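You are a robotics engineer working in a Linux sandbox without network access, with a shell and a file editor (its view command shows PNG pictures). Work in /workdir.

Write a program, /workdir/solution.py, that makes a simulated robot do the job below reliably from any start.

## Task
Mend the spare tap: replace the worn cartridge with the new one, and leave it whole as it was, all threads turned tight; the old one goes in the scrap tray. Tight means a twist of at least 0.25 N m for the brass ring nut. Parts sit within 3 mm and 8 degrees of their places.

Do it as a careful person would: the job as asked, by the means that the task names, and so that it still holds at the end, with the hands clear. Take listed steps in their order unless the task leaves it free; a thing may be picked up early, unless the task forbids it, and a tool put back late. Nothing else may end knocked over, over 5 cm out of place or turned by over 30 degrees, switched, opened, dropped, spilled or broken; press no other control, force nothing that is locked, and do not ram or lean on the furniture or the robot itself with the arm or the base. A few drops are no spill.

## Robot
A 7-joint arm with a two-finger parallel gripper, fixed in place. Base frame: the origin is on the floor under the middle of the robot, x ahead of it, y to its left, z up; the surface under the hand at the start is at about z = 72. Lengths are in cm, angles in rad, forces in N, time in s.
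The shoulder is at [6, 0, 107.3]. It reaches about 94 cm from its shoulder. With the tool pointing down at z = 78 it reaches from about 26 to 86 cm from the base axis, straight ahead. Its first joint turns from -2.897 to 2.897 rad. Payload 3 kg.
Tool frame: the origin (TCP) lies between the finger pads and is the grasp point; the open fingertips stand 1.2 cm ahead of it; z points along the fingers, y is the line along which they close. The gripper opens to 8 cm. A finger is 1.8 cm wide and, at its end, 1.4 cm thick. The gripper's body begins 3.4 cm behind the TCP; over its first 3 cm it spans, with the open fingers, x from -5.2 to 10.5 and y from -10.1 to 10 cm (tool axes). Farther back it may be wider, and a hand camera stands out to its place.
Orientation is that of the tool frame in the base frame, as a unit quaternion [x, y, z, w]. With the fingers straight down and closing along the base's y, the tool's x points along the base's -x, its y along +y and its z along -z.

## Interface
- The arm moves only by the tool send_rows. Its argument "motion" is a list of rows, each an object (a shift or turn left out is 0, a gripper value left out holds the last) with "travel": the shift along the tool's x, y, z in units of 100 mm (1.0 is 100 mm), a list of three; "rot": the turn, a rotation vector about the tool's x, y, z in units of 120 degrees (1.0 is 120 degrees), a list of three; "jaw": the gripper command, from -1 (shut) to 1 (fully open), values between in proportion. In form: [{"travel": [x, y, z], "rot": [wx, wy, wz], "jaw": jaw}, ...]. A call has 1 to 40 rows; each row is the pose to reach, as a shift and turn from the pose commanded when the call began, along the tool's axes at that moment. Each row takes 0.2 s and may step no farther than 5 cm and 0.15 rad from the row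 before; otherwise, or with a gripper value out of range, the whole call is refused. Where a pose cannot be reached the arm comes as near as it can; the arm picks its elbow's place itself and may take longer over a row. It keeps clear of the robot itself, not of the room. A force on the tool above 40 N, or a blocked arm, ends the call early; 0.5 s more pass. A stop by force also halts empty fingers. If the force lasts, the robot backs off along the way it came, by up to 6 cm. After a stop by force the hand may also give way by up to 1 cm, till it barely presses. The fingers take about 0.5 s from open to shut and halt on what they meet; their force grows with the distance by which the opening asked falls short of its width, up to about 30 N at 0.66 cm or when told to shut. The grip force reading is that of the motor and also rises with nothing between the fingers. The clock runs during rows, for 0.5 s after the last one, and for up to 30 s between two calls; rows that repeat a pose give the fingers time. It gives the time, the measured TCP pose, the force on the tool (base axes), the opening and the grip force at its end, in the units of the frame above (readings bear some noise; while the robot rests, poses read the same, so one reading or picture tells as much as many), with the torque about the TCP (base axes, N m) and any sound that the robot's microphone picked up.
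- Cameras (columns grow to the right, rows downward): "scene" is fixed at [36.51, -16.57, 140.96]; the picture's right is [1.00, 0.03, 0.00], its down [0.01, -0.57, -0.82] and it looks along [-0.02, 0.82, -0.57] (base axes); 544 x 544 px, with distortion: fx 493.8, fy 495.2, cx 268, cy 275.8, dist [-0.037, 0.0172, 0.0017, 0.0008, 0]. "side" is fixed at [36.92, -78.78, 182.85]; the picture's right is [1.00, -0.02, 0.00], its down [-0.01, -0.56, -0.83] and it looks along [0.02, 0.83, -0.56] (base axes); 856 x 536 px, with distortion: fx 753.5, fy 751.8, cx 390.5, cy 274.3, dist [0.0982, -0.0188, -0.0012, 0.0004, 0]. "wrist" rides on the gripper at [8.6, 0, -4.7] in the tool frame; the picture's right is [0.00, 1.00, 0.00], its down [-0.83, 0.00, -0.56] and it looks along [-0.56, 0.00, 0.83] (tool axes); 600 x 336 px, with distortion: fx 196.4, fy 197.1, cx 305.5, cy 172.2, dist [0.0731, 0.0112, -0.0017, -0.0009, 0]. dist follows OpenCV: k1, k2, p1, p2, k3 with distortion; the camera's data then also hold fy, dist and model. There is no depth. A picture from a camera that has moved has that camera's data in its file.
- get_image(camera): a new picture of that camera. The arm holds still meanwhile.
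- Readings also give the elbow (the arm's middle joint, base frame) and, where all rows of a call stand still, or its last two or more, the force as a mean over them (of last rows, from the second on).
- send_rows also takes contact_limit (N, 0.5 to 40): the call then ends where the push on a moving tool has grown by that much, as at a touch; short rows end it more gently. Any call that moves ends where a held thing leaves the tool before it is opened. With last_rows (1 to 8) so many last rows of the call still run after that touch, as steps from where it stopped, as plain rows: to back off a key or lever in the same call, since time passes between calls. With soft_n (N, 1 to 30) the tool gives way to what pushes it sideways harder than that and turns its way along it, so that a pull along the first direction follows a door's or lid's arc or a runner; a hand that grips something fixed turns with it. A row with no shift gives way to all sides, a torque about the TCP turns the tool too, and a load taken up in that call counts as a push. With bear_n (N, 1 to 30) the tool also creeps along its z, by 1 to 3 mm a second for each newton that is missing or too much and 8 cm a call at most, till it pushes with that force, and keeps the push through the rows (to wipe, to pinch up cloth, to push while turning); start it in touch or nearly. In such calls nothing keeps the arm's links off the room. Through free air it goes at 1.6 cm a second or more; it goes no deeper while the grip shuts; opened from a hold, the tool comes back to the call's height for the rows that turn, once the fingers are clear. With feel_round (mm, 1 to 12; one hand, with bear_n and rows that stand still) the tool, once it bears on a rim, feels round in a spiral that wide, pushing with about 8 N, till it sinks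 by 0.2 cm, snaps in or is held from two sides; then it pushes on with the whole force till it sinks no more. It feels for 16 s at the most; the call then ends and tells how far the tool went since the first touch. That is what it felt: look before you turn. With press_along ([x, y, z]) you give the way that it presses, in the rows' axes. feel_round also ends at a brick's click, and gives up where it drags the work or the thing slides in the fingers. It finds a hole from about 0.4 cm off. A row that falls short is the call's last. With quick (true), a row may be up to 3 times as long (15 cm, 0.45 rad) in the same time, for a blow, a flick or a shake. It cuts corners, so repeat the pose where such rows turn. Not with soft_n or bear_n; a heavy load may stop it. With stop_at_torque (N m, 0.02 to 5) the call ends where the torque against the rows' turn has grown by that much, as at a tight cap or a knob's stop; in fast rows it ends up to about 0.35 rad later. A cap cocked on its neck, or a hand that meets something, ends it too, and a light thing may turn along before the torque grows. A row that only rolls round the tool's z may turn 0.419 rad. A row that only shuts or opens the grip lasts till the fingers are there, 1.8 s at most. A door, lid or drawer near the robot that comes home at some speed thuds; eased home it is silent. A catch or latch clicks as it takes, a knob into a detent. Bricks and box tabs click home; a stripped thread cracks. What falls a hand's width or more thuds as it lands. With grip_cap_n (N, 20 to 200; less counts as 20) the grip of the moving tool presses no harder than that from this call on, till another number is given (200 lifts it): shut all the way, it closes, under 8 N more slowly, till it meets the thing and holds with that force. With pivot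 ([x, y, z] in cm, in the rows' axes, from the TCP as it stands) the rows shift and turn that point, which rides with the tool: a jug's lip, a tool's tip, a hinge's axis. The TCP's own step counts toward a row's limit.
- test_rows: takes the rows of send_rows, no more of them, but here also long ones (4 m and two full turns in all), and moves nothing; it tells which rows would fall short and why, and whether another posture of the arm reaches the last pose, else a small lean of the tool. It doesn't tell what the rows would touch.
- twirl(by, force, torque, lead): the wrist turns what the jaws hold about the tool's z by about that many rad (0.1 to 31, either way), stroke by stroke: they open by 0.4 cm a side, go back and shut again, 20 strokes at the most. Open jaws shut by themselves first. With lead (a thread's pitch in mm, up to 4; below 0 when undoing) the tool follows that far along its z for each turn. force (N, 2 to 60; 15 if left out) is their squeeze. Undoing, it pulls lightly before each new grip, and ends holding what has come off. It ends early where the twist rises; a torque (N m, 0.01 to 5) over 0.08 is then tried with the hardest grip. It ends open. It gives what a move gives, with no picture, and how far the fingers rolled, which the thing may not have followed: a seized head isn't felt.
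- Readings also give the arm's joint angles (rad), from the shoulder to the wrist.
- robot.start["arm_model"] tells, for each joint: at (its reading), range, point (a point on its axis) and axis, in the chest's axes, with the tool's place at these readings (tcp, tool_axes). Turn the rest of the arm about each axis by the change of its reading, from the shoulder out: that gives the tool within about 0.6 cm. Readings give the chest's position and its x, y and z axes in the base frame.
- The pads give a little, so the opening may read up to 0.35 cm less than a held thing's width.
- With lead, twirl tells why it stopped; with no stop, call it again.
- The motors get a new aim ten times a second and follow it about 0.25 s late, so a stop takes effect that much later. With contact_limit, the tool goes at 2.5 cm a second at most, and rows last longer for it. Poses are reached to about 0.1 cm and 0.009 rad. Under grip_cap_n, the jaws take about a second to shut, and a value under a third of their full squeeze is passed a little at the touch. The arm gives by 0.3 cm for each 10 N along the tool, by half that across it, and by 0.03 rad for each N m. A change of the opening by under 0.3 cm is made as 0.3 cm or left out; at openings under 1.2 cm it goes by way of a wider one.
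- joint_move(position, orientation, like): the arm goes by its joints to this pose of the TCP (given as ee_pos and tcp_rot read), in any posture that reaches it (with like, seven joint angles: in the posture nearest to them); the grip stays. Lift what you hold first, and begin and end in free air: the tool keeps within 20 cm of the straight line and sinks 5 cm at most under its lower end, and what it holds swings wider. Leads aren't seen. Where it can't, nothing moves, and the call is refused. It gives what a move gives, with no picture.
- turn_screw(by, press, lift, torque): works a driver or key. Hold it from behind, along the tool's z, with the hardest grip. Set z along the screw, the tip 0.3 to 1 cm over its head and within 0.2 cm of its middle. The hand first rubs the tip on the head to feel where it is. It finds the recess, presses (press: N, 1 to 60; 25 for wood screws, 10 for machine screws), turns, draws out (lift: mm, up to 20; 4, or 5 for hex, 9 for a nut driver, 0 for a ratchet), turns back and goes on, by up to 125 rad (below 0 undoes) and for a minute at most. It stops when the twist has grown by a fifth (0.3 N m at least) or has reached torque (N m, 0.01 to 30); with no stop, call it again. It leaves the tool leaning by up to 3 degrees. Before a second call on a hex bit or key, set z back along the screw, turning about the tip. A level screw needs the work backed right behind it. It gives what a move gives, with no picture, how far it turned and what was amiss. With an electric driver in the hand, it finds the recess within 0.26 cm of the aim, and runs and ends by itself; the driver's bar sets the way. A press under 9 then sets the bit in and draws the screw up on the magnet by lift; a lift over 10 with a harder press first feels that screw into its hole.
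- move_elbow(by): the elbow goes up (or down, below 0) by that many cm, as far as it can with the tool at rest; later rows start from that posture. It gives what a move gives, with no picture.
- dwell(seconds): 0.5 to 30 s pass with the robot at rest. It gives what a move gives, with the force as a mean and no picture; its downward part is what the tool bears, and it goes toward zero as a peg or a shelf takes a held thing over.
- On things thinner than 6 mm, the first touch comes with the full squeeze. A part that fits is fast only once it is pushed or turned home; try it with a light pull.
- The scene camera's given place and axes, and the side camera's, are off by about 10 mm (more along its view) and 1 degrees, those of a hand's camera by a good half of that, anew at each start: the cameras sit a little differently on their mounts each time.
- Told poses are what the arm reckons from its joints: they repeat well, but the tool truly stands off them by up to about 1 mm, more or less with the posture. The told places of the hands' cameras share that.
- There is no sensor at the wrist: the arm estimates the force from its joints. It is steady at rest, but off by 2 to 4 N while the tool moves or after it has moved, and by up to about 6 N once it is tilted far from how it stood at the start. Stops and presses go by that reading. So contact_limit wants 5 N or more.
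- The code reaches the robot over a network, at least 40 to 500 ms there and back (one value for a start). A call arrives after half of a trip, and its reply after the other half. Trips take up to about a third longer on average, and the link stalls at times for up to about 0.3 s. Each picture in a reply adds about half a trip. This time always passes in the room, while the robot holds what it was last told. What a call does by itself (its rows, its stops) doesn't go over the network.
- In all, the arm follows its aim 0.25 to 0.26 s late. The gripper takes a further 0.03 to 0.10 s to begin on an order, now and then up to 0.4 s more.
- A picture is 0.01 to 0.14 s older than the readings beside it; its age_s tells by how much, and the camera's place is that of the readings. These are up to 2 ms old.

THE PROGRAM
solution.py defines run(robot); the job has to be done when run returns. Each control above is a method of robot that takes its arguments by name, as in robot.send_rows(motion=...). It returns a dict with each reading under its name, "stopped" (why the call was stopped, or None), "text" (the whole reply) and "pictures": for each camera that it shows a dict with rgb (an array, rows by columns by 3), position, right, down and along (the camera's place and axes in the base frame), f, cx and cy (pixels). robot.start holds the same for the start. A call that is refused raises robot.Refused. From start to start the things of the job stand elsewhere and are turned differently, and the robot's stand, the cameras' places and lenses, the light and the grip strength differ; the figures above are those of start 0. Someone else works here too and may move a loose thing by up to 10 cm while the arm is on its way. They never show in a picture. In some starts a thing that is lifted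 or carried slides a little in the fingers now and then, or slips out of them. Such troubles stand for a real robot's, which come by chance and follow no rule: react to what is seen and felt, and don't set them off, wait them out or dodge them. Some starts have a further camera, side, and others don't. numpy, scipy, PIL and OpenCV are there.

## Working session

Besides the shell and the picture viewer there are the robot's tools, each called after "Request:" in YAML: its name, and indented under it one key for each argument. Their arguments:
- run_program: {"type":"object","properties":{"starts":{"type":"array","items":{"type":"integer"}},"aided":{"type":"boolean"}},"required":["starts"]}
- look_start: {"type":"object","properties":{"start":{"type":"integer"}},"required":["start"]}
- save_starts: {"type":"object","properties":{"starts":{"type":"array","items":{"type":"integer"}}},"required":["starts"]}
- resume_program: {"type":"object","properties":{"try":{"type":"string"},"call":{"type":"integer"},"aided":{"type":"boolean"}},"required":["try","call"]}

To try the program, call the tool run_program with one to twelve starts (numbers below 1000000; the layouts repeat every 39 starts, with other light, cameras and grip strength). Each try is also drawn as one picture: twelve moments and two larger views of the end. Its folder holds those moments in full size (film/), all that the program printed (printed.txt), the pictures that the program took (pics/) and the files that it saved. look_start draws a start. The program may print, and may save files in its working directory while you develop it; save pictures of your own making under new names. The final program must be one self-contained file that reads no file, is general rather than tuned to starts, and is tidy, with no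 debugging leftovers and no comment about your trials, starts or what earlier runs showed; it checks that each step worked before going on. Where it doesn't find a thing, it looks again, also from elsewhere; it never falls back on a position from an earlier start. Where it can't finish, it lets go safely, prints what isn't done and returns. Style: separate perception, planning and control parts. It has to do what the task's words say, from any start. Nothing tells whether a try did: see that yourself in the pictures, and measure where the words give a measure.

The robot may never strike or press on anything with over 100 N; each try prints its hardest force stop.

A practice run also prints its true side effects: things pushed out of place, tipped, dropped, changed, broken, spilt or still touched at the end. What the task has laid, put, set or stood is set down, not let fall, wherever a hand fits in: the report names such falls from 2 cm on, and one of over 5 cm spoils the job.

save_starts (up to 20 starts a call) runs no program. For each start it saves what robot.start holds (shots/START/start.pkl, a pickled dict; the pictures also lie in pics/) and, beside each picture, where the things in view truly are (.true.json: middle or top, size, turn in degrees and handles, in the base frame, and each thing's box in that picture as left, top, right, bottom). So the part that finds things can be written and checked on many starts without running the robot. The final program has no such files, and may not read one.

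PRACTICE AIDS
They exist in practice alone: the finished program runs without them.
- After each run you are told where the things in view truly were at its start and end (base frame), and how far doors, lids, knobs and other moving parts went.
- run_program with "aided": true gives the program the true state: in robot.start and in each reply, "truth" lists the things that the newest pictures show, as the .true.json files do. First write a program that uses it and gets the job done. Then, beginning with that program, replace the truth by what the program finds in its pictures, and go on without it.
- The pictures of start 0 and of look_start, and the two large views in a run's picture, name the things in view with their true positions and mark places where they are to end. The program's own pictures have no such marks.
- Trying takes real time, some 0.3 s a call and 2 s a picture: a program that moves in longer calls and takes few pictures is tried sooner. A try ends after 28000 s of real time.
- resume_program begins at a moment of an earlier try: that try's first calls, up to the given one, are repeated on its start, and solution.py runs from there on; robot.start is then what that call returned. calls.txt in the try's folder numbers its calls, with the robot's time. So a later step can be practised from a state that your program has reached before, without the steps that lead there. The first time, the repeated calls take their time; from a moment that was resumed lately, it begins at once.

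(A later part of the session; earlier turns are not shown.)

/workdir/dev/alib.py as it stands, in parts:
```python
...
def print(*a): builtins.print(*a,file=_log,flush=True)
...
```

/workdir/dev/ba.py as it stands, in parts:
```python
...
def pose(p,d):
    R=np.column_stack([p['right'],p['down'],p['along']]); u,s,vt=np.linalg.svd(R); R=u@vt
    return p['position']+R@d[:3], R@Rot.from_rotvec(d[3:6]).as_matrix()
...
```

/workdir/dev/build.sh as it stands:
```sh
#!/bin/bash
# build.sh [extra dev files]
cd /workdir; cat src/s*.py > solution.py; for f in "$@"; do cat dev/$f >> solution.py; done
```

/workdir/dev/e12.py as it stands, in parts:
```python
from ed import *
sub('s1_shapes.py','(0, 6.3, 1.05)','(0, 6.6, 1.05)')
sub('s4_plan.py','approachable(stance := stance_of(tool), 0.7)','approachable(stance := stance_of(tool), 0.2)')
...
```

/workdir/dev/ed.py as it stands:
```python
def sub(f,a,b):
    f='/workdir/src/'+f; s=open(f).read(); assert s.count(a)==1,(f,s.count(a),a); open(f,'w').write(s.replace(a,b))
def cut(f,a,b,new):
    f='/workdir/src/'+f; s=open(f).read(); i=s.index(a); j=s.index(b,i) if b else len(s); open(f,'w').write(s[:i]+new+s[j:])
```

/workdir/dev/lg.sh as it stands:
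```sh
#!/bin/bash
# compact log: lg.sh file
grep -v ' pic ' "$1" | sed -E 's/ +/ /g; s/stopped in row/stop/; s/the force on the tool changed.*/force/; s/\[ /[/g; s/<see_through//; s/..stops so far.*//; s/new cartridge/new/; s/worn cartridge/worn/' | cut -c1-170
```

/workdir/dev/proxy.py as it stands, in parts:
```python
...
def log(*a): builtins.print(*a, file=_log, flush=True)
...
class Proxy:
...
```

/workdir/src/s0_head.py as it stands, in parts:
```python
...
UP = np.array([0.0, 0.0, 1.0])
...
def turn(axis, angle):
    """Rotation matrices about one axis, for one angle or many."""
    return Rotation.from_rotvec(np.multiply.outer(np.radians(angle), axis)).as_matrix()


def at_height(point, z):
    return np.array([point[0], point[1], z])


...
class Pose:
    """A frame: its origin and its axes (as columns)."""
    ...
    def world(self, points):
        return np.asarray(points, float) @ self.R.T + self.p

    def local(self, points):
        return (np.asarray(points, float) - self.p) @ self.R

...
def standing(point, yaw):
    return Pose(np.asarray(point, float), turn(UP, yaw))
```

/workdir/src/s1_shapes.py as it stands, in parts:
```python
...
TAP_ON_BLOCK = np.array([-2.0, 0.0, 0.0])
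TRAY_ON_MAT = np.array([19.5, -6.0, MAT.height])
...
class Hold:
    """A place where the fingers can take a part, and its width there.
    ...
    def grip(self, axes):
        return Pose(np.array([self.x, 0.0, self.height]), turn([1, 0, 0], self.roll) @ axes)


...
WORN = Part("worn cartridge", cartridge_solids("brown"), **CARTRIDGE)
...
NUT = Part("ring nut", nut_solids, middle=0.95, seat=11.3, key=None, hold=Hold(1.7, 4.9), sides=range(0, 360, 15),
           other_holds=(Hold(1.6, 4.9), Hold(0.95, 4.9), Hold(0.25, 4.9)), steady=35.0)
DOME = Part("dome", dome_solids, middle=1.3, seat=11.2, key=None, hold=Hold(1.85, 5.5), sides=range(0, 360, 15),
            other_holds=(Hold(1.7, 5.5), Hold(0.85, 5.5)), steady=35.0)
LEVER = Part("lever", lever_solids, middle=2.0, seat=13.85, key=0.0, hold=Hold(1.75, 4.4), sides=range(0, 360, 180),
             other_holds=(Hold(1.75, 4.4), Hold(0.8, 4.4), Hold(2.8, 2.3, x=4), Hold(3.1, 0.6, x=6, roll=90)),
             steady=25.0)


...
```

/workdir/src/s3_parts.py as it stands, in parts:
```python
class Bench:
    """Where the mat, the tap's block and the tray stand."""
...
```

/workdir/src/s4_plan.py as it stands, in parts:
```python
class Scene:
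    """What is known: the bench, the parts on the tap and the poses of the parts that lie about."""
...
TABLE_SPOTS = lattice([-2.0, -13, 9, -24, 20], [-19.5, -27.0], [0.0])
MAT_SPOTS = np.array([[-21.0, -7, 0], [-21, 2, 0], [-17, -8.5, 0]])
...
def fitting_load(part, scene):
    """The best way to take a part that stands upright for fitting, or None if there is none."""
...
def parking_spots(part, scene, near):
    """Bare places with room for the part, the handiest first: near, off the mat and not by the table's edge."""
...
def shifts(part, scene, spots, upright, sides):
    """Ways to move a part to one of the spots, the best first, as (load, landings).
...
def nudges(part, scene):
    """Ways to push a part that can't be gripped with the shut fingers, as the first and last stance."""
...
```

```bash
cd /workdir; dev/lg.sh runs/059_start163/log.txt | grep -v 'look_round<locate' | tail -62 | cut -c1-170
```

```text
 ## confirm lever at [11.51 -6.95 2.36] yaw -129 tilt 95 | err [0.04 -0.2 1.26] yaw 3 tilt 90 0.0s
 60 t245 feel<pick<carry n11 [15.17 -12.6 75.83] [232 22 -5] q3 6 q7 -13 F[0 0 1] w 2.04 
 61 t247 jaws<close_on<pick n3 [15.18 -12.61 75.86] [232 22 -6] q3 6 q7 -14 F[-1 0 3] w 0.74 
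 62 t250 travel<land<carry n14 [12.07 -25.4 76.12] [225 8 0] q3 4 q7 -4 F[2 0 2] w 0.74 off[-0.51 -0.18 1.01] tilt 94 
 63 t252 feel<land<carry n11 [12.09 -25.43 76.05] [225 7 0] q3 4 q7 -5 F[0 1 -2] w 0.74 off[-0.55 -0.16 1.14] tilt 93 stop 2: force
 64 t253 jaws<let_go<land n3 [12.08 -25.42 76.06] [225 7 0] q3 4 q7 -5 F[0 1 -1] w 3.74 
 ## set_aside LOST [45.28 28.27 74.32]
 65 t255 withdraw<recover n5 [12.01 -24.56 83.02] [225 8 0] q3 6 q7 -6 F[-1 0 0] w 3.74 
 66 t256 jaws<withdraw<recover n3 [12.01 -24.56 83.02] [225 8 0] q3 6 q7 -6 F[-1 0 0] w 8.00 
 ## look_round support 10.1 tilt 93 4.4s
 ## locate lever at [9.79 -19.42 1.3 ] yaw -143 tilt 93 | err [0.09 -0.06 0.06] yaw 1 tilt 90 rib True 4.4s
 73 test every row is in reach 
 74 test every row is in reach 
 75 t280 travel<pick<carry n16 [11.73 -20.44 81.06] [308 -11 6] q3 19 q7 -115 F[0 -1 0] w 8.00 
 76 t281 jaws<pick<carry n3 [11.73 -20.44 81.06] [308 -11 6] q3 19 q7 -115 F[0 0 0] w 7.50 
 77 t282 pick<carry<stand_up n2 [11.71 -20.44 81.16] [308 -11 6] q3 19 q7 -115 F[0 0 0] w 7.50 
 ## find_again support 5.2 moved [0.04 -0.28 0. ]
 ## confirm lever at [9.79 -19.42 1.3 ] yaw -143 tilt 93 | err [0.09 -0.06 0.06] yaw 1 tilt 90 0.2s
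 79 t284 pick<carry<stand_up n3 [11.35 -20.09 78.5 ] [308 -10 6] q3 18 q7 -114 F[0 -1 -1] w 7.50 
 ## find_again support 3.2 moved [0.03 -0.35 0. ]
 ## confirm lever at [9.79 -19.42 1.3 ] yaw -143 tilt 93 | err [0.09 -0.06 0.06] yaw 1 tilt 90 0.3s
 81 t287 feel<pick<carry n9 [10.56 -19.5 74.23] [308 -10 6] q3 18 q7 -114 F[1 0 0] w 7.50 
 82 t288 jaws<close_on<pick n3 [10.55 -19.5 74.23] [308 -10 6] q3 18 q7 -114 F[1 0 0] w 4.36 
 83 t292 travel<land<carry n17 [10.55 -19.64 76.85] [329 60 1] q3 -59 q7 -62 F[-1 1 -2] w 4.36 off[0.07 -0.03 0.04] tilt 20 
 84 t295 feel<land<carry n8 [10.48 -19.63 74.37] [331 60 -1] q3 -56 q7 -60 F[0 1 -1] w 4.36 off[-0.03 0.06 0.04] tilt 19 
 85 t296 jaws<let_go<land n3 [10.48 -19.63 74.36] [331 60 0] q3 -56 q7 -60 F[0 1 0] w 7.46 
 ## set_aside LOST [45.28 28.27 75.51]
 86 t298 withdraw<recover n5 [4.65 -21.26 77.86] [331 60 0] q3 -59 q7 -61 F[0 0 0] w 7.46 
 87 t299 jaws<withdraw<recover n3 [4.66 -21.25 77.86] [331 60 -1] q3 -59 q7 -61 F[0 0 0] w 7.96 
 93 t316 straighten<travel<look_round n0 [11.98 -12.92 110.27] [220 0 0] q3 -3 q7 -4 F[1 0 -1] w 7.96 
 ## look_round support 17.7 tilt 21 4.5s
 ## look_round support 19.3 tilt 20 4.4s
 ## locate lever at [7.75 -22.89 -0.23] yaw -136 tilt 20 | err [-0.1 -0.15 0.18] yaw 1 tilt 23 rib True 8.9s
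102 test every row is in reach 
103 test every row is in reach 
104 t348 travel<pick<carry n27 [7.46 -24.23 81.45] [223 -5 2] q3 1 q7 4 F[0 0 -1] w 7.96 
105 t349 jaws<pick<carry n3 [7.47 -24.23 81.44] [223 -5 2] q3 1 q7 4 F[0 0 -1] w 7.46 
106 t350 pick<carry<stand_up n2 [7.37 -24.16 81.31] [223 -5 2] q3 1 q7 5 F[1 0 0] w 7.46 
 ## find_again support 21.6 moved [-0.04 -0.09 0. ]
 ## confirm lever at [7.75 -22.89 -0.23] yaw -136 tilt 20 | err [-0.1 -0.15 0.18] yaw 1 tilt 23 0.2s
108 t352 pick<carry<stand_up n3 [7.58 -23.76 78.24] [224 -6 2] q3 -1 q7 6 F[-1 0 0] w 7.46 
 ## find_again support 19.8 moved [0.02 0.09 0. ]
 ## confirm lever at [7.75 -22.89 -0.23] yaw -136 tilt 20 | err [-0.1 -0.15 0.18] yaw 1 tilt 23 0.3s
110 t355 feel<pick<carry n8 [7.62 -23.53 74.43] [223 -6 2] q3 -3 q7 7 F[0 0 1] w 7.46 
111 t357 jaws<close_on<pick n3 [7.64 -23.49 74.47] [223 -6 2] q3 -3 q7 7 F[0 0 0] w 4.38 
112 t362 travel<land<carry n21 [10.94 -19.51 76.28] [330 15 0] q3 7 q7 -61 F[0 2 -2] w 4.38 off[-0.24 0.05 0.22] tilt 3 
113 t364 feel<land<carry n11 [10.97 -19.51 73.57] [330 15 0] q3 5 q7 -56 F[0 0 0] w 4.38 off[-0.36 0.09 -0.34] tilt 0 stop 9: force
114 t366 jaws<let_go<land n3 [10.98 -19.52 73.57] [330 15 0] q3 5 q7 -56 F[0 0 0] w 7.48 
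115 t367 withdraw<land<carry n5 [9.17 -20.05 80.31] [330 15 0] q3 12 q7 -66 F[1 0 -2] w 7.48 
116 t369 jaws<withdraw<land n3 [9.17 -20.03 80.31] [330 15 0] q3 12 q7 -66 F[1 0 -2] w 7.97 
 ## find_again support 22.4 moved [-0.13 -0.01 0.01]
 ## confirm lever at [10.95 -19.53 -1. ] yaw -30 tilt 0 | err [0.39 -0.15 -0.05] yaw 1 tilt 0 0.2s
 ## set_aside ======== lever True 1.9s
118 t371 jaws<let_go<stand_clear n3 [9.17 -20.03 80.31] [330 15 0] q3 12 q7 -66 F[1 0 -2] w 7.97 
119 t372 withdraw<stand_clear<_run n5 [7.53 -20.5 87.05] [330 15 0] q3 19 q7 -77 F[1 -1 -1] w 7.97 
120 t378 travel<stand_clear<_run n24 [-0.14 -14.08 104.98] [225 0 0] q3 26 q7 3 F[1 -1 0] w 7.97 
{'name': 'chrome lever', 'centre': [48.4, 26.4, 74.2], 'size': [12.5, 4.4, 4.3], 'yaw': -31.0, 'tilt': 0, 'foot_top_z': [72.0, 76.3]}
{'name': 'chrome dome', 'centre': [51.3, 49.8, 85.5], 'size': [5.5, 5.5, 2.6], 'yaw': -45.0, 'tilt': 0, 'foot_top_z': [84.2, 86.8]}
None
{'name': 'worn', 'centre': [51.2, 49.8, 85.7], 'size': [3.5, 3.7, 6.9], 'yaw': -45.0, 'tilt': 0, 'foot_top_z': [82.2, 89.1]}
{'name': 'new', 'centre': [38.8, 58.7, 76.5], 'size': [3.5, 3.7, 6.9], 'yaw': 113.0, 'tilt': 0, 'foot_top_z': [73.0, 79.9]}
{'name': 'spare tap', 'centre': [55.0, 46.1, 79.3], 'size': [23.5, 12.0, 12.6], 'yaw': -45.0, 'tilt': 0, 'foot_top_z': [73.0, 85.6]}
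```

```bash
cd /workdir; dev/lg.sh runs/059_start163/log.txt | grep -v 'look_round<locate' | head -52 | tail -46| cut -c1-170
```

```text
 ## locate lever at [11.66 -6.87 2.2 ] yaw -132 tilt 89 | err [0.04 -0.13 -0.03] yaw -0 tilt 90 rib True 5.8s
 ## clear_round lever False LOST? 0.0s
 ## set_aside LOST [56.19 35.4 75.22]
 17 t136 withdraw<recover n5 [12.94 -6.73 102.52] [376 0 0] q3 39 q7 -152 F[0 -1 -1] w 8.00 
 ## look_round support 7.1 tilt 96 5.8s
 ## locate lever at [11.55 -6.73 2.39] yaw -130 tilt 96 | err [0.29 0.07 2.19] yaw 2 tilt 90 rib True 5.8s
 24 test every row is in reach 
 25 test every row is in reach 
 26 t159 travel<pick<carry n20 [15.82 -11.53 84.08] [229 5 -6] q3 11 q7 -16 F[1 0 0] w 8.00 
 27 t160 jaws<pick<carry n3 [15.82 -11.53 84.08] [229 5 -6] q3 11 q7 -16 F[1 0 0] w 3.69 
 28 t161 pick<carry<stand_up n2 [15.76 -11.46 84.06] [228 5 -6] q3 11 q7 -16 F[1 0 -1] w 3.69 
 ## confirm lever at [11.55 -6.73 2.39] yaw -130 tilt 96 | err [0.29 0.07 2.19] yaw 2 tilt 90 0.0s
 29 t163 pick<carry<stand_up n3 [15.44 -11.82 81.13] [228 5 -5] q3 10 q7 -15 F[0 0 0] w 3.69 
 ## confirm lever at [11.55 -6.73 2.39] yaw -130 tilt 96 | err [0.29 0.07 2.19] yaw 2 tilt 90 0.0s
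 30 t165 feel<pick<carry n8 [15.19 -12.15 77.23] [229 5 -6] q3 10 q7 -15 F[0 0 0] w 3.69 
 31 t167 jaws<close_on<pick n3 [15.2 -12.16 77.22] [229 5 -6] q3 10 q7 -15 F[0 0 0] w 0.00 
 32 t168 jaws<close_on<pick n3 [15.2 -12.16 77.22] [229 5 -6] q3 10 q7 -15 F[0 0 0] w 3.70 
 ## set_aside LOST [53.48 30.5 77.22]
 33 t170 withdraw<recover n5 [15.8 -11.53 84.15] [229 5 -6] q3 11 q7 -16 F[0 -1 0] w 3.70 
 34 t171 jaws<withdraw<recover n3 [15.8 -11.53 84.16] [229 5 -6] q3 11 q7 -16 F[1 -1 0] w 8.00 
 ## look_round support 10.9 tilt 93 6.3s
 ## look_round support 10.9 tilt 88 4.5s
 ## locate lever at [11.69 -6.86 2.2 ] yaw -132 tilt 88 | err [0.07 -0.16 -0.03] yaw -0 tilt 90 rib True 10.8s
 ## clear_round lever False LOST? 0.0s
 ## set_aside LOST [56.21 35.38 75.26]
 47 t215 withdraw<recover n5 [13.57 -6.84 102.54] [135 0 0] q3 -5 q7 79 F[0 -1 -1] w 8.00 
 ## look_round support 8.1 tilt 95 4.5s
 ## locate lever at [11.51 -6.95 2.36] yaw -129 tilt 95 | err [0.04 -0.2 1.26] yaw 3 tilt 90 rib True 4.5s
 54 test every row is in reach 
 55 test every row is in reach 
 56 t238 travel<pick<carry n29 [15.43 -10. 83.55] [232 22 -5] q3 6 q7 -14 F[0 1 0] w 8.00 
 57 t240 jaws<pick<carry n3 [15.43 -9.99 83.56] [232 22 -5] q3 6 q7 -14 F[0 1 0] w 2.04 
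 58 t241 pick<carry<stand_up n2 [15.45 -9.94 82.29] [232 22 -5] q3 6 q7 -14 F[0 0 1] w 2.04 
 ## confirm lever at [11.51 -6.95 2.36] yaw -129 tilt 95 | err [0.04 -0.2 1.26] yaw 3 tilt 90 0.0s
 59 t242 pick<carry<stand_up n2 [15.4 -10.59 80.89] [232 22 -5] q3 6 q7 -14 F[0 0 0] w 2.04 
 ## confirm lever at [11.51 -6.95 2.36] yaw -129 tilt 95 | err [0.04 -0.2 1.26] yaw 3 tilt 90 0.0s
 60 t245 feel<pick<carry n11 [15.17 -12.6 75.83] [232 22 -5] q3 6 q7 -13 F[0 0 1] w 2.04 
 61 t247 jaws<close_on<pick n3 [15.18 -12.61 75.86] [232 22 -6] q3 6 q7 -14 F[-1 0 3] w 0.74 
 62 t250 travel<land<carry n14 [12.07 -25.4 76.12] [225 8 0] q3 4 q7 -4 F[2 0 2] w 0.74 off[-0.51 -0.18 1.01] tilt 94 
 63 t252 feel<land<carry n11 [12.09 -25.43 76.05] [225 7 0] q3 4 q7 -5 F[0 1 -2] w 0.74 off[-0.55 -0.16 1.14] tilt 93 stop 2: force
 64 t253 jaws<let_go<land n3 [12.08 -25.42 76.06] [225 7 0] q3 4 q7 -5 F[0 1 -1] w 3.74 
 ## set_aside LOST [45.28 28.27 74.32]
 65 t255 withdraw<recover n5 [12.01 -24.56 83.02] [225 8 0] q3 6 q7 -6 F[-1 0 0] w 3.74 
 66 t256 jaws<withdraw<recover n3 [12.01 -24.56 83.02] [225 8 0] q3 6 q7 -6 F[-1 0 0] w 8.00 
 ## look_round support 10.1 tilt 93 4.4s
 ## locate lever at [9.79 -19.42 1.3 ] yaw -143 tilt 93 | err [0.09 -0.06 0.06] yaw 1 tilt 90 rib True 4.4s
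```

```bash
cd /workdir/dev; python - <<'EOF'
from ed import *
sub('s1_shapes.py', '''             other_holds=(Hold(1.75, 4.4), Hold(0.8, 4.4), Hold(2.8, 2.3, x=4), Hold(3.1, 0.6, x=6, roll=90)),
             steady=25.0)
''', '''             other_holds=(Hold(1.75, 4.4), Hold(0.8, 4.4), Hold(2.8, 2.3, x=4), Hold(3.4, 2.3, x=7.5),
                          Hold(3.0, 0.8, x=5.5, roll=90), Hold(3.5, 0.8, x=8.5, roll=90)), steady=25.0)
''')
EOF
cd ..; dev/build.sh; sed -n 1,60p dev/t36.py; sed -n 28,232p src/s3_parts.py
```

```text
import sys,glob,re,pickle
exec(''.join(open(f).read() for f in sorted(glob.glob('/workdir/src/s[0-4]*.py'))))
np.set_printoptions(precision=2,suppress=True,linewidth=200)
def view(r,name,mount=np.zeros(6)):
    d=pickle.load(open(f'{r}/{name}.pkl','rb')); pic=dict(d['pic'],rgb=cv2.imread(f'{r}/{name}.png')[...,::-1]); P=Pose(d['ee'],d['R'])
    return View(pic,mount,map(P.world,fingers(d['w']))),d
def nums(s): return np.array([float(x) for x in s.split()])
for r in sys.argv[1:]:
    L=open(r+'/log.txt').read().splitlines()
    try:
        m=next(filter(None,(re.search(r'## survey tap \[(.*?)\] yaw (\S+)',l) for l in L)))
    except StopIteration: continue
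    T=standing(nums(m.group(1)),float(m.group(2))); block=Pose(T.world(-TAP_ON_BLOCK),T.R); mat=block.shifted(-UP)
    V=[view(r,re.search(r'pic (\S+)',l).group(1))[0] for l in L if 'pic p' in l and 'measure_bench' in l][-5:]
    (mat,block),mount=fit_slabs(V,[MAT,BLOCK],[mat,block],np.zeros(6),True)
    B=Bench(mat,block,mat@standing(TRAY_ON_MAT,0)); wood=wood_colour(V[0],mat); S=Scene(B); out=[]
    for l in L:
        if 'pic p' in l: last=re.search(r'pic (\S+)',l).group(1)
        m=re.search(r'## measure_tap tap \[(.*?)\] yaw (\S+)',l)
        if m: T=standing(nums(m.group(1)),float(m.group(2)))
        m=re.search(r'## confirm lever at \[(.*?)\] yaw (\S+) tilt (\d+)',l)
        if m and m.group(3)=='0' and 'confirm' in last:
            P=standing(T.world(nums(m.group(1))),float(m.group(2))); v,d=view(r,last,mount)
            grade_colours(v,wood,B,[c[::7] for c in S.fixtures()]+[B.tap.world(TAP_TOP)])
            s=find_again(LEVER,v,B,P); t=d['truth'].get('chrome lever')
            out.append('%+.1f'%wrap(s.pose.yaw-P.yaw)+('(%+.1f)'%wrap(t['yaw']-P.yaw) if t else ''))
    print(r[8:],' '.join(out),flush=True)

    part: Part
    pose: Pose
    mark: float
    support: float

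    @property
    def credible(self):
        return self.support > (0.3 if blends_in(self.part, self.pose) else 1.5)


def blends_in(part, pose):
    """The worn cartridge has the colour of the block; on it, little but its stem stands out."""
    return part is WORN and pose.world(part.centre)[2] > BLOCK_TOP_Z


def covered(view, solids):
    """Mask of the pixels that these convex clouds of points cover."""
    mask = np.zeros(view.redness.shape, np.uint8)
    for points in solids:
        points = points[view.pose.local(points)[:, 2] > 1.0]
        if len(points) > 2:
            cv2.fillConvexPoly(mask, cv2.convexHull(np.rint(view.project(points)).astype(np.int32)), 1)
    return cv2.dilate(mask, np.ones((3, 3))) > 0


def wood_colour(view, mat):
    """Redness and blueness of the table in front of the mat."""
    pixels = view.project(mat.world(lattice(span(24, 2), [-14, -16, -18], [0])))
    return np.median(lookup(np.dstack([view.redness, view.blueness]), pixels[view.shows(pixels)]), 0)


def is_bare(views, wood, spot):
    """Whether some view shows nothing but table round this spot."""
    for view in views:
        pixels = view.project(spot + lattice(span(4, 1), span(4, 1), [0]))
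        colours = lookup(np.dstack([view.redness, view.blueness]), pixels)
        if view.shows(pixels).all() and (np.abs(colours - wood).max(1) < 0.12).mean() > 0.95:
            return True
    return False


def grade_colours(view, wood, bench, clutter):
    """Notes in the view how well each pixel fits each material, from -1 to 1.

    Colours are taken relative to `wood`, that of the table. `clutter` lists known things that
    could be mistaken for the part.
    """
    cm = view.focal[0] / (view.pose.p[2] - TABLE_Z)
    red, blue = view.redness - wood[0], view.blueness - wood[1]
    lit = soft(view.rgb[..., 1] - 22, 8)
    grey = soft(blue - 0.1, 0.04) * soft(0.42 - blue, 0.08) * soft(red + 0.27, 0.05) * soft(0.06 - red, 0.05)
    wide = cv2.morphologyEx((grey > 0.3).astype(np.uint8), cv2.MORPH_OPEN, np.ones(disc(6 * cm).shape))
    grey = grey * (1 - cv2.dilate(wide, disc(cm)))
    scale = soft(-red - 0.05, 0.02) * soft(red + 0.2, 0.05) * soft(0.17 - blue, 0.04)
    brown = soft(red - 0.05, 0.03) * soft(0.35 - red, 0.05) * soft(blue + 0.3, 0.05)
    brown = np.where(covered(view, [bench.block.world(BLOCK.corners())]), 0.5, brown)
    brown = cv2.medianBlur(np.maximum(brown, scale).astype(np.float32), 3)
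    brown = cv2.morphologyEx(brown, cv2.MORPH_CLOSE, disc(0.7 * cm))
    grades = {"chrome": (2 * grey - 1) * lit, "white": 2 * grey * lit - 1, "brown": 2 * brown - 1,
              "brass": 2 * soft(-blue - 0.28, 0.08) - 1, "blue": 2 * soft(blue - 0.42, 0.12) - 1}
    hidden = covered(view, clutter + view.fingers)
    view.grades = {name: np.where(hidden & (name != "blue"), -0.2, grade).astype(np.float32)
                   for name, grade in grades.items()}


def agreement(skin, views, places, turns):
    """For many poses: the area of a part whose colour the views bear out, and its area in sight.

    Chrome counts only where it mirrors what is above it; elsewhere it looks like the table.
    """
    points, normals, turns = (a.astype(np.float32) for a in (skin.points, skin.normals, turns))
    world = points @ turns.transpose(0, 2, 1) + places[:, None].astype(np.float32)
    open_upwards = turns[:, 2, 2:] < 0
    support = area = 0.0
    for view in views:
        eye = np.einsum("nij,ni->nj", turns, view.pose.p - places).astype(np.float32)
        sight = unit(eye[:, None] - points)
        facing = np.einsum("nki,ki->nk", sight, normals)
        weight = np.maximum(facing, 0) * skin.clear(sight) * skin.weight * (~skin.inner | open_upwards)
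        if "chrome" in skin.materials:
            mirrored = 2 * facing * (turns[:, 2] @ normals.T) - np.einsum("nki,ni->nk", sight, turns[:, 2])
            weight = weight * soft(mirrored + 2 * skin.inner, 0.2)
        pixels = view.project(world)
        for index, name in enumerate(skin.materials):
            made_of = skin.material == index
            support = support + (weight[:, made_of] * lookup(view.grades[name], pixels[:, made_of])).sum(1)
        area = area + weight.sum(1)
    return support / len(views), area / len(views)


def settle(skin, bench, places, turns):
    """The places, raised or lowered till the part rests on what is under it."""
    world = skin.points @ turns.transpose(0, 2, 1) + places[:, None]
    return places + UP * (bench.ground(world, -0.4) - world[..., 2]).max(1)[:, None]


def climb(rate, middles, turns, shift, twist, rounds, brood=24):
    """Improves each of some poses by trying ever smaller random changes; the best comes first."""
    dice = np.random.default_rng(0)
    each = np.arange(len(middles))
    for scale in np.geomspace(1, 0.12, rounds):
        change = dice.normal(size=(len(each), brood, 6)) * scale * np.r_[shift, np.radians(twist)]
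        change *= dice.random(change.shape) < 0.6
        change[:, 0] = 0
        moved = middles[:, None] + change[..., :3]
        twists = Rotation.from_rotvec(change[..., 3:].reshape(-1, 3)).as_matrix()
        turned = twists.reshape(-1, brood, 3, 3) @ turns[:, None]
        marks = rate(moved.reshape(-1, 3), turned.reshape(-1, 3, 3)).reshape(-1, brood)
        pick = marks.argmax(1)
        middles, turns, marks = moved[each, pick], turned[each, pick], marks[each, pick]
    order = np.argsort(-marks)
    return middles[order], turns[order]


def spots(part, views, bench, around, reach, count):
    """The likeliest places for the middle of a part, from where the views show its colour."""
    steps = span(reach, 0.5)
    cells = lattice(steps, steps, [0.0]) + at_height(around, 0)
    cells[:, 2] = bench.ground(cells) + 2.2
    plan = np.mean([lookup(v.grades[part.fine.materials[0]], v.project(cells)) for v in views], 0)
    plan = np.where(bench.within(cells), plan, -1.0).reshape(len(steps), -1)
    plan = cv2.filter2D(plan, -1, disc(9) / disc(9).sum(), borderType=cv2.BORDER_CONSTANT).ravel()
    found = []
    for _ in range(count):
        found.append(cells[plan.argmax()])
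        plan[np.linalg.norm(cells[:, :2] - found[-1][:2], axis=1) < 3.0] = -np.inf
    return np.array(found)


def fit_pose(part, views, bench, middles, turns, twist):
    """The resting pose that the views bear out best, starting from the given ones.

    A dome looks much the same from both ends, so it pays for surface that isn't borne out.
    """
    def places(skin, middles, turns):
        return settle(skin, bench, middles - turns @ part.centre, turns)

    def rater(skin):
        def rate(middles, turns):
            support, area = agreement(skin, views, places(skin, middles, turns), turns)
            return support - area / 3 if part is DOME else support
        return rate

    rough, exact = rater(part.coarse), rater(part.fine)
    marks = np.concatenate([rough(middles[i:i + 500], turns[i:i + 500]) for i in range(0, len(turns), 500)])
    chosen = []
    for i in np.argsort(-marks):
        apart = np.linalg.norm(middles[chosen] - middles[i], axis=1)
        apart += 4 * np.linalg.norm(turns[chosen] - turns[i], axis=(1, 2))
        if len(chosen) < 12 and (apart > 2.5).all():
            chosen.append(i)
    middles, turns = climb(rough, middles[chosen], turns[chosen], [0.8, 0.8, 0], twist, 12)
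    middles, turns = climb(exact, middles[:2], turns[:2], [0.15, 0.15, 0], np.divide(twist, 4), 8)
    place = places(part.fine, middles[:1], turns[:1])
    support = agreement(part.fine, views, place, turns[:1])[0]
    return Sighting(part, Pose(place[0], turns[0]), exact(middles[:1], turns[:1])[0], support[0])


def find_among(part, views, bench, middles, turns, twist):
    """Fits a part, starting from every one of these middles with every one of these turns."""
    return fit_pose(part, views, bench, np.repeat(middles, len(turns), 0), np.tile(turns, (len(middles), 1, 1)), twist)


def find_upright(part, views, bench, around, reach):
    yaws = turn(UP, np.arange(0, 360, 15.0) if part.keyed else [0.0])
    return find_among(part, views, bench, spots(part, views, bench, around, reach, 4), yaws, [0, 0, 12 * part.keyed])


def find_fallen(part, views, bench, around, reach):
    leans = [(azimuth, tilt) for tilt in np.arange(0, 181, 22.5)
             for azimuth in np.linspace(0, 360, 1 + int(15 * np.sin(np.radians(tilt))), endpoint=False)]
    rolls = np.arange(0, 360, 20.0 if part is LEVER else 60.0) if part.keyed else [0.0]
    turns = Rotation.from_euler("ZYZ", [(*lean, roll) for lean in leans for roll in rolls], degrees=True)
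    return find_among(part, views, bench, spots(part, views, bench, around, reach, 3), turns.as_matrix(), [14, 14, 14])


def find_part(part, views, bench, around, reach):
    """A part in any attitude; it is taken to stand upright unless the views speak against that."""
    upright, fallen = (find(part, views, bench, around, reach) for find in (find_upright, find_fallen))
    if fallen.pose.tilt < 10 or upright.mark > fallen.mark - 0.08 * abs(fallen.mark):
        return upright
    return fallen


def find_again(part, view, bench, pose):
    """A part near the pose that it is thought to have."""
    return fit_pose(part, [view], bench, pose.world([part.centre]), pose.R[None], [0, 0, 6 * (part is LEVER)])


def find_rib(views, foot):
    """Azimuth of the pale rib on the upright blue cartridge, or None if no view shows it."""
    azimuths = np.arange(0, 360, 2.0)
    out = turn(UP, azimuths)[:, :, 0]
    points = foot + 1.9 * out[:, None] + np.outer(np.linspace(0.7, 2.9, 8), UP)
    pale = weight = 0.0
    for view in views:
        pixels = view.project(points)
        colour = lookup(view.rgb, pixels)
        bright = np.log(colour[..., 0] + 6).mean(1)
        facing = np.maximum(out @ unit(view.pose.p - foot - 2 * UP) - 0.1, 0) * view.shows(pixels).all(1)
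        pale = pale + facing * (bright - np.maximum(np.roll(bright, 10), np.roll(bright, -10)))
        weight = weight + facing
    pale = gaussian_filter1d(pale / (weight + 0.05), 1.5, mode="wrap")
    return azimuths[pale.argmax()] if pale.max() > 0.33 else None
```

```bash
cd /workdir; cat > dev/t37.py <<'EOF'
import sys,glob,time
exec(''.join(open(f).read() for f in sorted(glob.glob('/workdir/src/s[0-4]*.py'))))
np.set_printoptions(precision=1,suppress=True,linewidth=200)
def scene(tapxy):
    tap=standing([*tapxy,73.],-45); block=tap@standing(-TAP_ON_BLOCK,0); mat=standing(at_height(block.p,72.),-45)
    sc=Scene(Bench(mat,block,mat@standing(TRAY_ON_MAT,0))); sc.bare=list(mat.world(TABLE_SPOTS))+list(mat.world(MAT_SPOTS)); return sc
def plan(part,sc):
    mid=sc.loose[part].world(part.centre)
    if fitting_load(part,sc): return 'fit'
    for step in (15,4):
        g=next(shifts(part,sc,parking_spots(part,sc,mid),True,range(0,360,step)),None)
        if g: return 'grip x%.0f w%.1f ->%.0f'%(g[0].grip.p[0],g[0].width,g[1][0].pose.tilt)
    return 'nudge' if next(nudges(part,sc),None) else 'NONE'
if __name__=='__main__':
    sc=scene([51.29,49.84]); sc.stack=[WORN,NUT,DOME]; T=sc.bench.tap
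    for roll in (90,-90):
        R=turn(UP,-132)@turn([1,0,0],roll); P=Pose(T.world([11.66,-6.87,2.2]),R); sc.loose={LEVER:P}
        t=time.time(); print(roll,T.local(P.world([4.05,0,2.15])),plan(LEVER,sc),time.time()-t)
EOF
OMP_NUM_THREADS=1 python dev/t37.py
```

```text
90 [  9.7 -11.    2.2] grip x6 w0.8 ->90 1.686565637588501
-90 [ 14.  -10.8   2.2] grip x8 w0.8 ->90 2.151843547821045
```

```bash
cd /workdir; for r in runs/0[3-5]*_start*; do [ -f $r/log.txt ] || continue; dev/lg.sh $r/log.txt | awk -v r=${r#runs/} '/left the tool/{ if (!drop) print r, $0; } /DROP/{drop=1} /recover/{drop=0}' ; done | sed -E 's/q3.*stop/stop/; s/: the held.*//' | cut -c1-120 | tail -70
```

```text
036_start64 280 t644 cross<travel<insert n22 [-9.06 -16.59 77.35] [225 0 0] stop 4
036_start68 179 t437 cross<travel<insert n19 [-12.97 -2.18 81.81] [284 0 0] stop 4
037_start75  55 t131 travel<land<put_down n28 [-3.27 -2.87 93.27] [412 0 0] stop 6
037_start75 100 t220 travel<insert<install n16 [-10.32 -0.65 85.72] [273 0 0] stop 5
037_start75 136 t307 travel<insert<install n26 [-16.86 -14.6 78.24] [225 0 0] stop 7
037_start76  19 t49 travel<land<put_down n21 [-0.13 -19.3 76.44] [315 0 0] stop 21
038_start77  92 t200 travel<insert<install n17 [-11.02 -0.43 85.31] [201 0 0] stop 6
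038_start77 128 t268 travel<insert<install n26 [19.77 -17.64 79.41] [144 0 0] stop 5
038_start81  31 t78 travel<land<put_down n24 [-11.11 -19.44 76.36] [225 0 0] stop 24
038_start81  75 t199 travel<land<put_down n15 [9.86 -8.93 86.4 ] [242 0 0] stop 7
038_start81 112 t275 travel<insert<install n19 [-10.31 -3.44 85.58] [293 0 0] stop 5
038_start83  92 t205 travel<insert<install n32 [-10.08 -4.28 85.73] [379 0 0] stop 5
039_start63  40 t85 travel<land<shift n25 [1.24 -16.53 76.92] [193 0 0] stop 13
039_start63  55 t123 travel<land<put_down n24 [-0.76 -1.35 93.55] [225 0 0] stop 5
039_start63 189 t435 travel<insert<install n15 [-10.29 -1.78 85.48] [166 0 0] stop 4
039_start85 240 t524 travel<insert<install n22 [-6. -10.52 83.32] [225 0 0] stop 11
039_start88 111 t297 travel<land<shift n21 [2.06 -5.71 87.3 ] [225 -30 0] stop 5
039_start89  25 t65 travel<land<put_down n21 [-0.06 -17.07 76.91] [315 0 0] stop 19
039_start92 400 t816 travel<insert<install n21 [-0.19 -16.4 77.75] [315 0 0] stop 4
040_start88 241 t549 travel<insert<install n17 [-7.23 -9.03 85.79] [315 0 0] stop 7
041_start101 128 t269 travel<land<carry n34 [-15.26 5. 85.72] [417 45 0] stop 5
041_start104 127 t308 travel<insert<install n28 [-19.41 -17.06 80.93] [194 0 0] stop 4
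041_start104 152 t361 travel<insert<install n27 [-18.13 -16.4 80.93] [204 0 0] stop 5
041_start104 177 t415 travel<insert<install n25 [-14.14 -12.88 81.85] [231 0 0] stop 7
041_start104 202 t470 travel<insert<install n22 [-12.37 -11.34 82.82] [243 0 0] stop 6
041_start104 419 t929 travel<insert<install n20 [0.21 -15.78 82.78] [315 0 0] stop 7
041_start109 133 t306 travel<insert<install n28 [-19.14 -16.85 76.86] [344 0 0] stop 4
041_start109 241 t526 travel<insert<install n20 [0.04 -16.52 77.62] [315 0 0] stop 4
041_start111  94 t210 travel<land<carry n21 [-20.05 -16.02 80.22] [234 0 0] stop 17
041_start111 171 t363 travel<insert<install n26 [20.05 -17.92 79.41] [143 0 0] stop 5
041_start111 264 t548 travel<insert<install n28 [4.95 -12.3 77.7 ] [219 0 0] stop 14
042_start114  87 t196 travel<insert<install n17 [-8.63 -0.46 86.63] [266 0 0] stop 7
042_start115 164 t363 travel<insert<install n22 [-9.2 -16.51 77.31] [225 0 0] stop 4
042_start115 182 t407 travel<insert<install n27 [-5.61 -10.38 88.17] [299 0 0] stop 15
042_start118 211 t565 travel<insert<install n25 [-10.75 -9.39 85.55] [269 0 0] stop 14
042_start119 200 t413 travel<insert<install n28 [-9.3 -22.72 76.34] [343 0 0] stop 4
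042_start123 105 t243 travel<insert<install n26 [20.49 -18.34 79.25] [141 0 0] stop 4
046_start126  19 t45 travel<land<put_down n21 [-0.1 -15.86 78.07] [314 0 0] stop 18
046_start127 179 t378 travel<insert<install n22 [-6.46 -11.91 77.38] [225 0 0] stop 7
046_start127 214 t452 travel<insert<install n21 [0.27 -15.18 81.65] [315 0 0] stop 7
046_start127 250 t529 travel<insert<install n34 [0.38 -17.86 76.67] [299 0 0] stop 4
046_start128  25 t70 travel<land<put_down n21 [0.02 -13.05 87.44] [315 0 0] stop 12
046_start130  93 t229 travel<insert<install n30 [-8.4 -1.02 86.48] [217 0 0] stop 15
053_start135  19 t42 travel<land<put_down n21 [0.01 -2.95 93.49] [315 0 0] stop 4
053_start140  31 t79 travel<land<put_down n24 [-10.96 -19.48 76.33] [225 0 0] stop 24
053_start140  61 t176 travel<land<put_down n25 [21.96 -19.66 76.27] [135 0 0] stop 25
053_start140  97 t253 travel<land<carry n12 [-20.57 -15.53 80.55] [231 -15 0] stop 9
053_start140 232 t504 travel<insert<install n25 [-16.87 -14.96 81.87] [268 0 0] stop 6
053_start140 343 t768 travel<insert<install n27 [-6.58 -12.05 86.53] [313 0 0] stop 12
053_start141  88 t198 travel<insert<install n16 [-9.65 -1.71 86.17] [164 0 0] stop 5
053_start143 224 t478 travel<insert<install n21 [0.26 -15.21 82.8 ] [315 0 0] stop 8
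053_start146  89 t204 travel<insert<install n19 [-9.66 -1.53 86.34] [268 0 0] stop 8
054_start135  31 t67 travel<land<put_down n24 [-1.44 -2.51 93.52] [225 0 0] stop 6
054_start96 212 t477 travel<insert<install n29 [-10.03 -21.55 76.32] [328 0 0] stop 7
055_start147  69 t163 feel<land<put_down n11 [-22.03 -19.5 76.18] [315 0 0] stop 1
055_start147 143 t311 travel<insert<install n28 [-19.05 -16.81 76.99] [342 0 0] stop 5
055_start148  37 t92 travel<land<put_down n24 [-10.15 -18.08 76.4 ] [225 0 0] stop 23
055_start148  98 t231 travel<insert<install n27 [-9.18 -3.83 86.38] [198 0 0] stop 6
055_start148 123 t276 travel<insert<install n26 [-10.2 -3.92 85.6 ] [195 0 0] stop 4
055_start149  95 t227 travel<insert<install n19 [-15.4 -1.9 84.52] [251 0 0] stop 5
055_start149 198 t460 travel<insert<install n22 [-8.6 -15.23 77.34] [225 0 0] stop 5
055_start153 198 t436 travel<insert<install n20 [0.33 -14.55 85.96] [315 0 0] stop 9
055_start153 240 t533 travel<insert<install n22 [0.97 -12.67 78.78] [254 0 0] stop 7
055_start153 259 t578 travel<insert<install n21 [1.12 -11.83 79.27] [251 0 0] stop 6
055_start156  31 t69 travel<land<put_down n24 [-1.59 -2.99 93.46] [225 0 0] stop 6
058_start159  57 t147 travel<land<put_down n26 [21.43 -19.26 76.15] [141 0 0] stop 25
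058_start163  25 t55 travel<land<put_down n21 [-0.02 -4.29 93.15] [315 0 0] stop 5
058_start167  25 t66 travel<land<put_down n21 [-0.06 -15.65 83.99] [315 0 0] stop 15
058_start169 173 t416 travel<insert<install n22 [-9.1 -16.03 77.25] [225 0 0] stop 4
058_start169 226 t552 travel<insert<install n21 [-0.1 -6.9 91.87] [315 0 0] stop 16
```

```bash
cd /workdir; cat > dev/drop2.py <<'EOF'


# ---- development: deliberate drops near the tap ----
DROP_RATE, DROP_MAX = 0.45, 3
_ga = Proxy.__getattr__
def _getattr(s, name):
    call = _ga(s, name)
    if name != 'send_rows': return call
    if 'dice' not in s.__dict__: s.dice = np.random.default_rng(int(abs(s.start['ee_pos'][0] * 1e4) + np.sum(s.start['pictures']['wrist']['rgb'][::50, ::50], dtype=int))); s.drops = 0
    def wrapped(**kw):
        rows = kw['motion']; arm = s.job.arm
        if arm.load and len(rows) > 10 and len(kw) == 1 and 'travel' in rows[-1] and abs(rows[-1]['travel'][0]) + abs(rows[-1]['travel'][1]) > 0.3 and s.drops < DROP_MAX:
            at = s.job.scene.bench.tap.local(arm.pose.world([np.array(r['travel']) * 10 for r in rows])); d = np.linalg.norm(at[:, :2], axis=1)
            ks = np.flatnonzero((d > 0.8) & (d < 7))
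            if len(ks) and s.dice.random() < DROP_RATE:
                k = int(s.dice.choice(ks)); s.drops += 1
                log('      !!!! DROP', arm.load.part.name, 'at', at[k])
                call(motion=rows[:k] + [dict(rows[k], jaw=min(arm.opening + 1.0, 8) / 4 - 1)] + [rows[min(k + 1, len(rows) - 1)]] * 4)
                return call(motion=[{'jaw': -1}] * 3)
        return call(**kw)
    return wrapped
Proxy.__getattr__ = _getattr
EOF
dev/build.sh proxy.py drop2.py; python -c "import solution"
```

```text
(no output)
```

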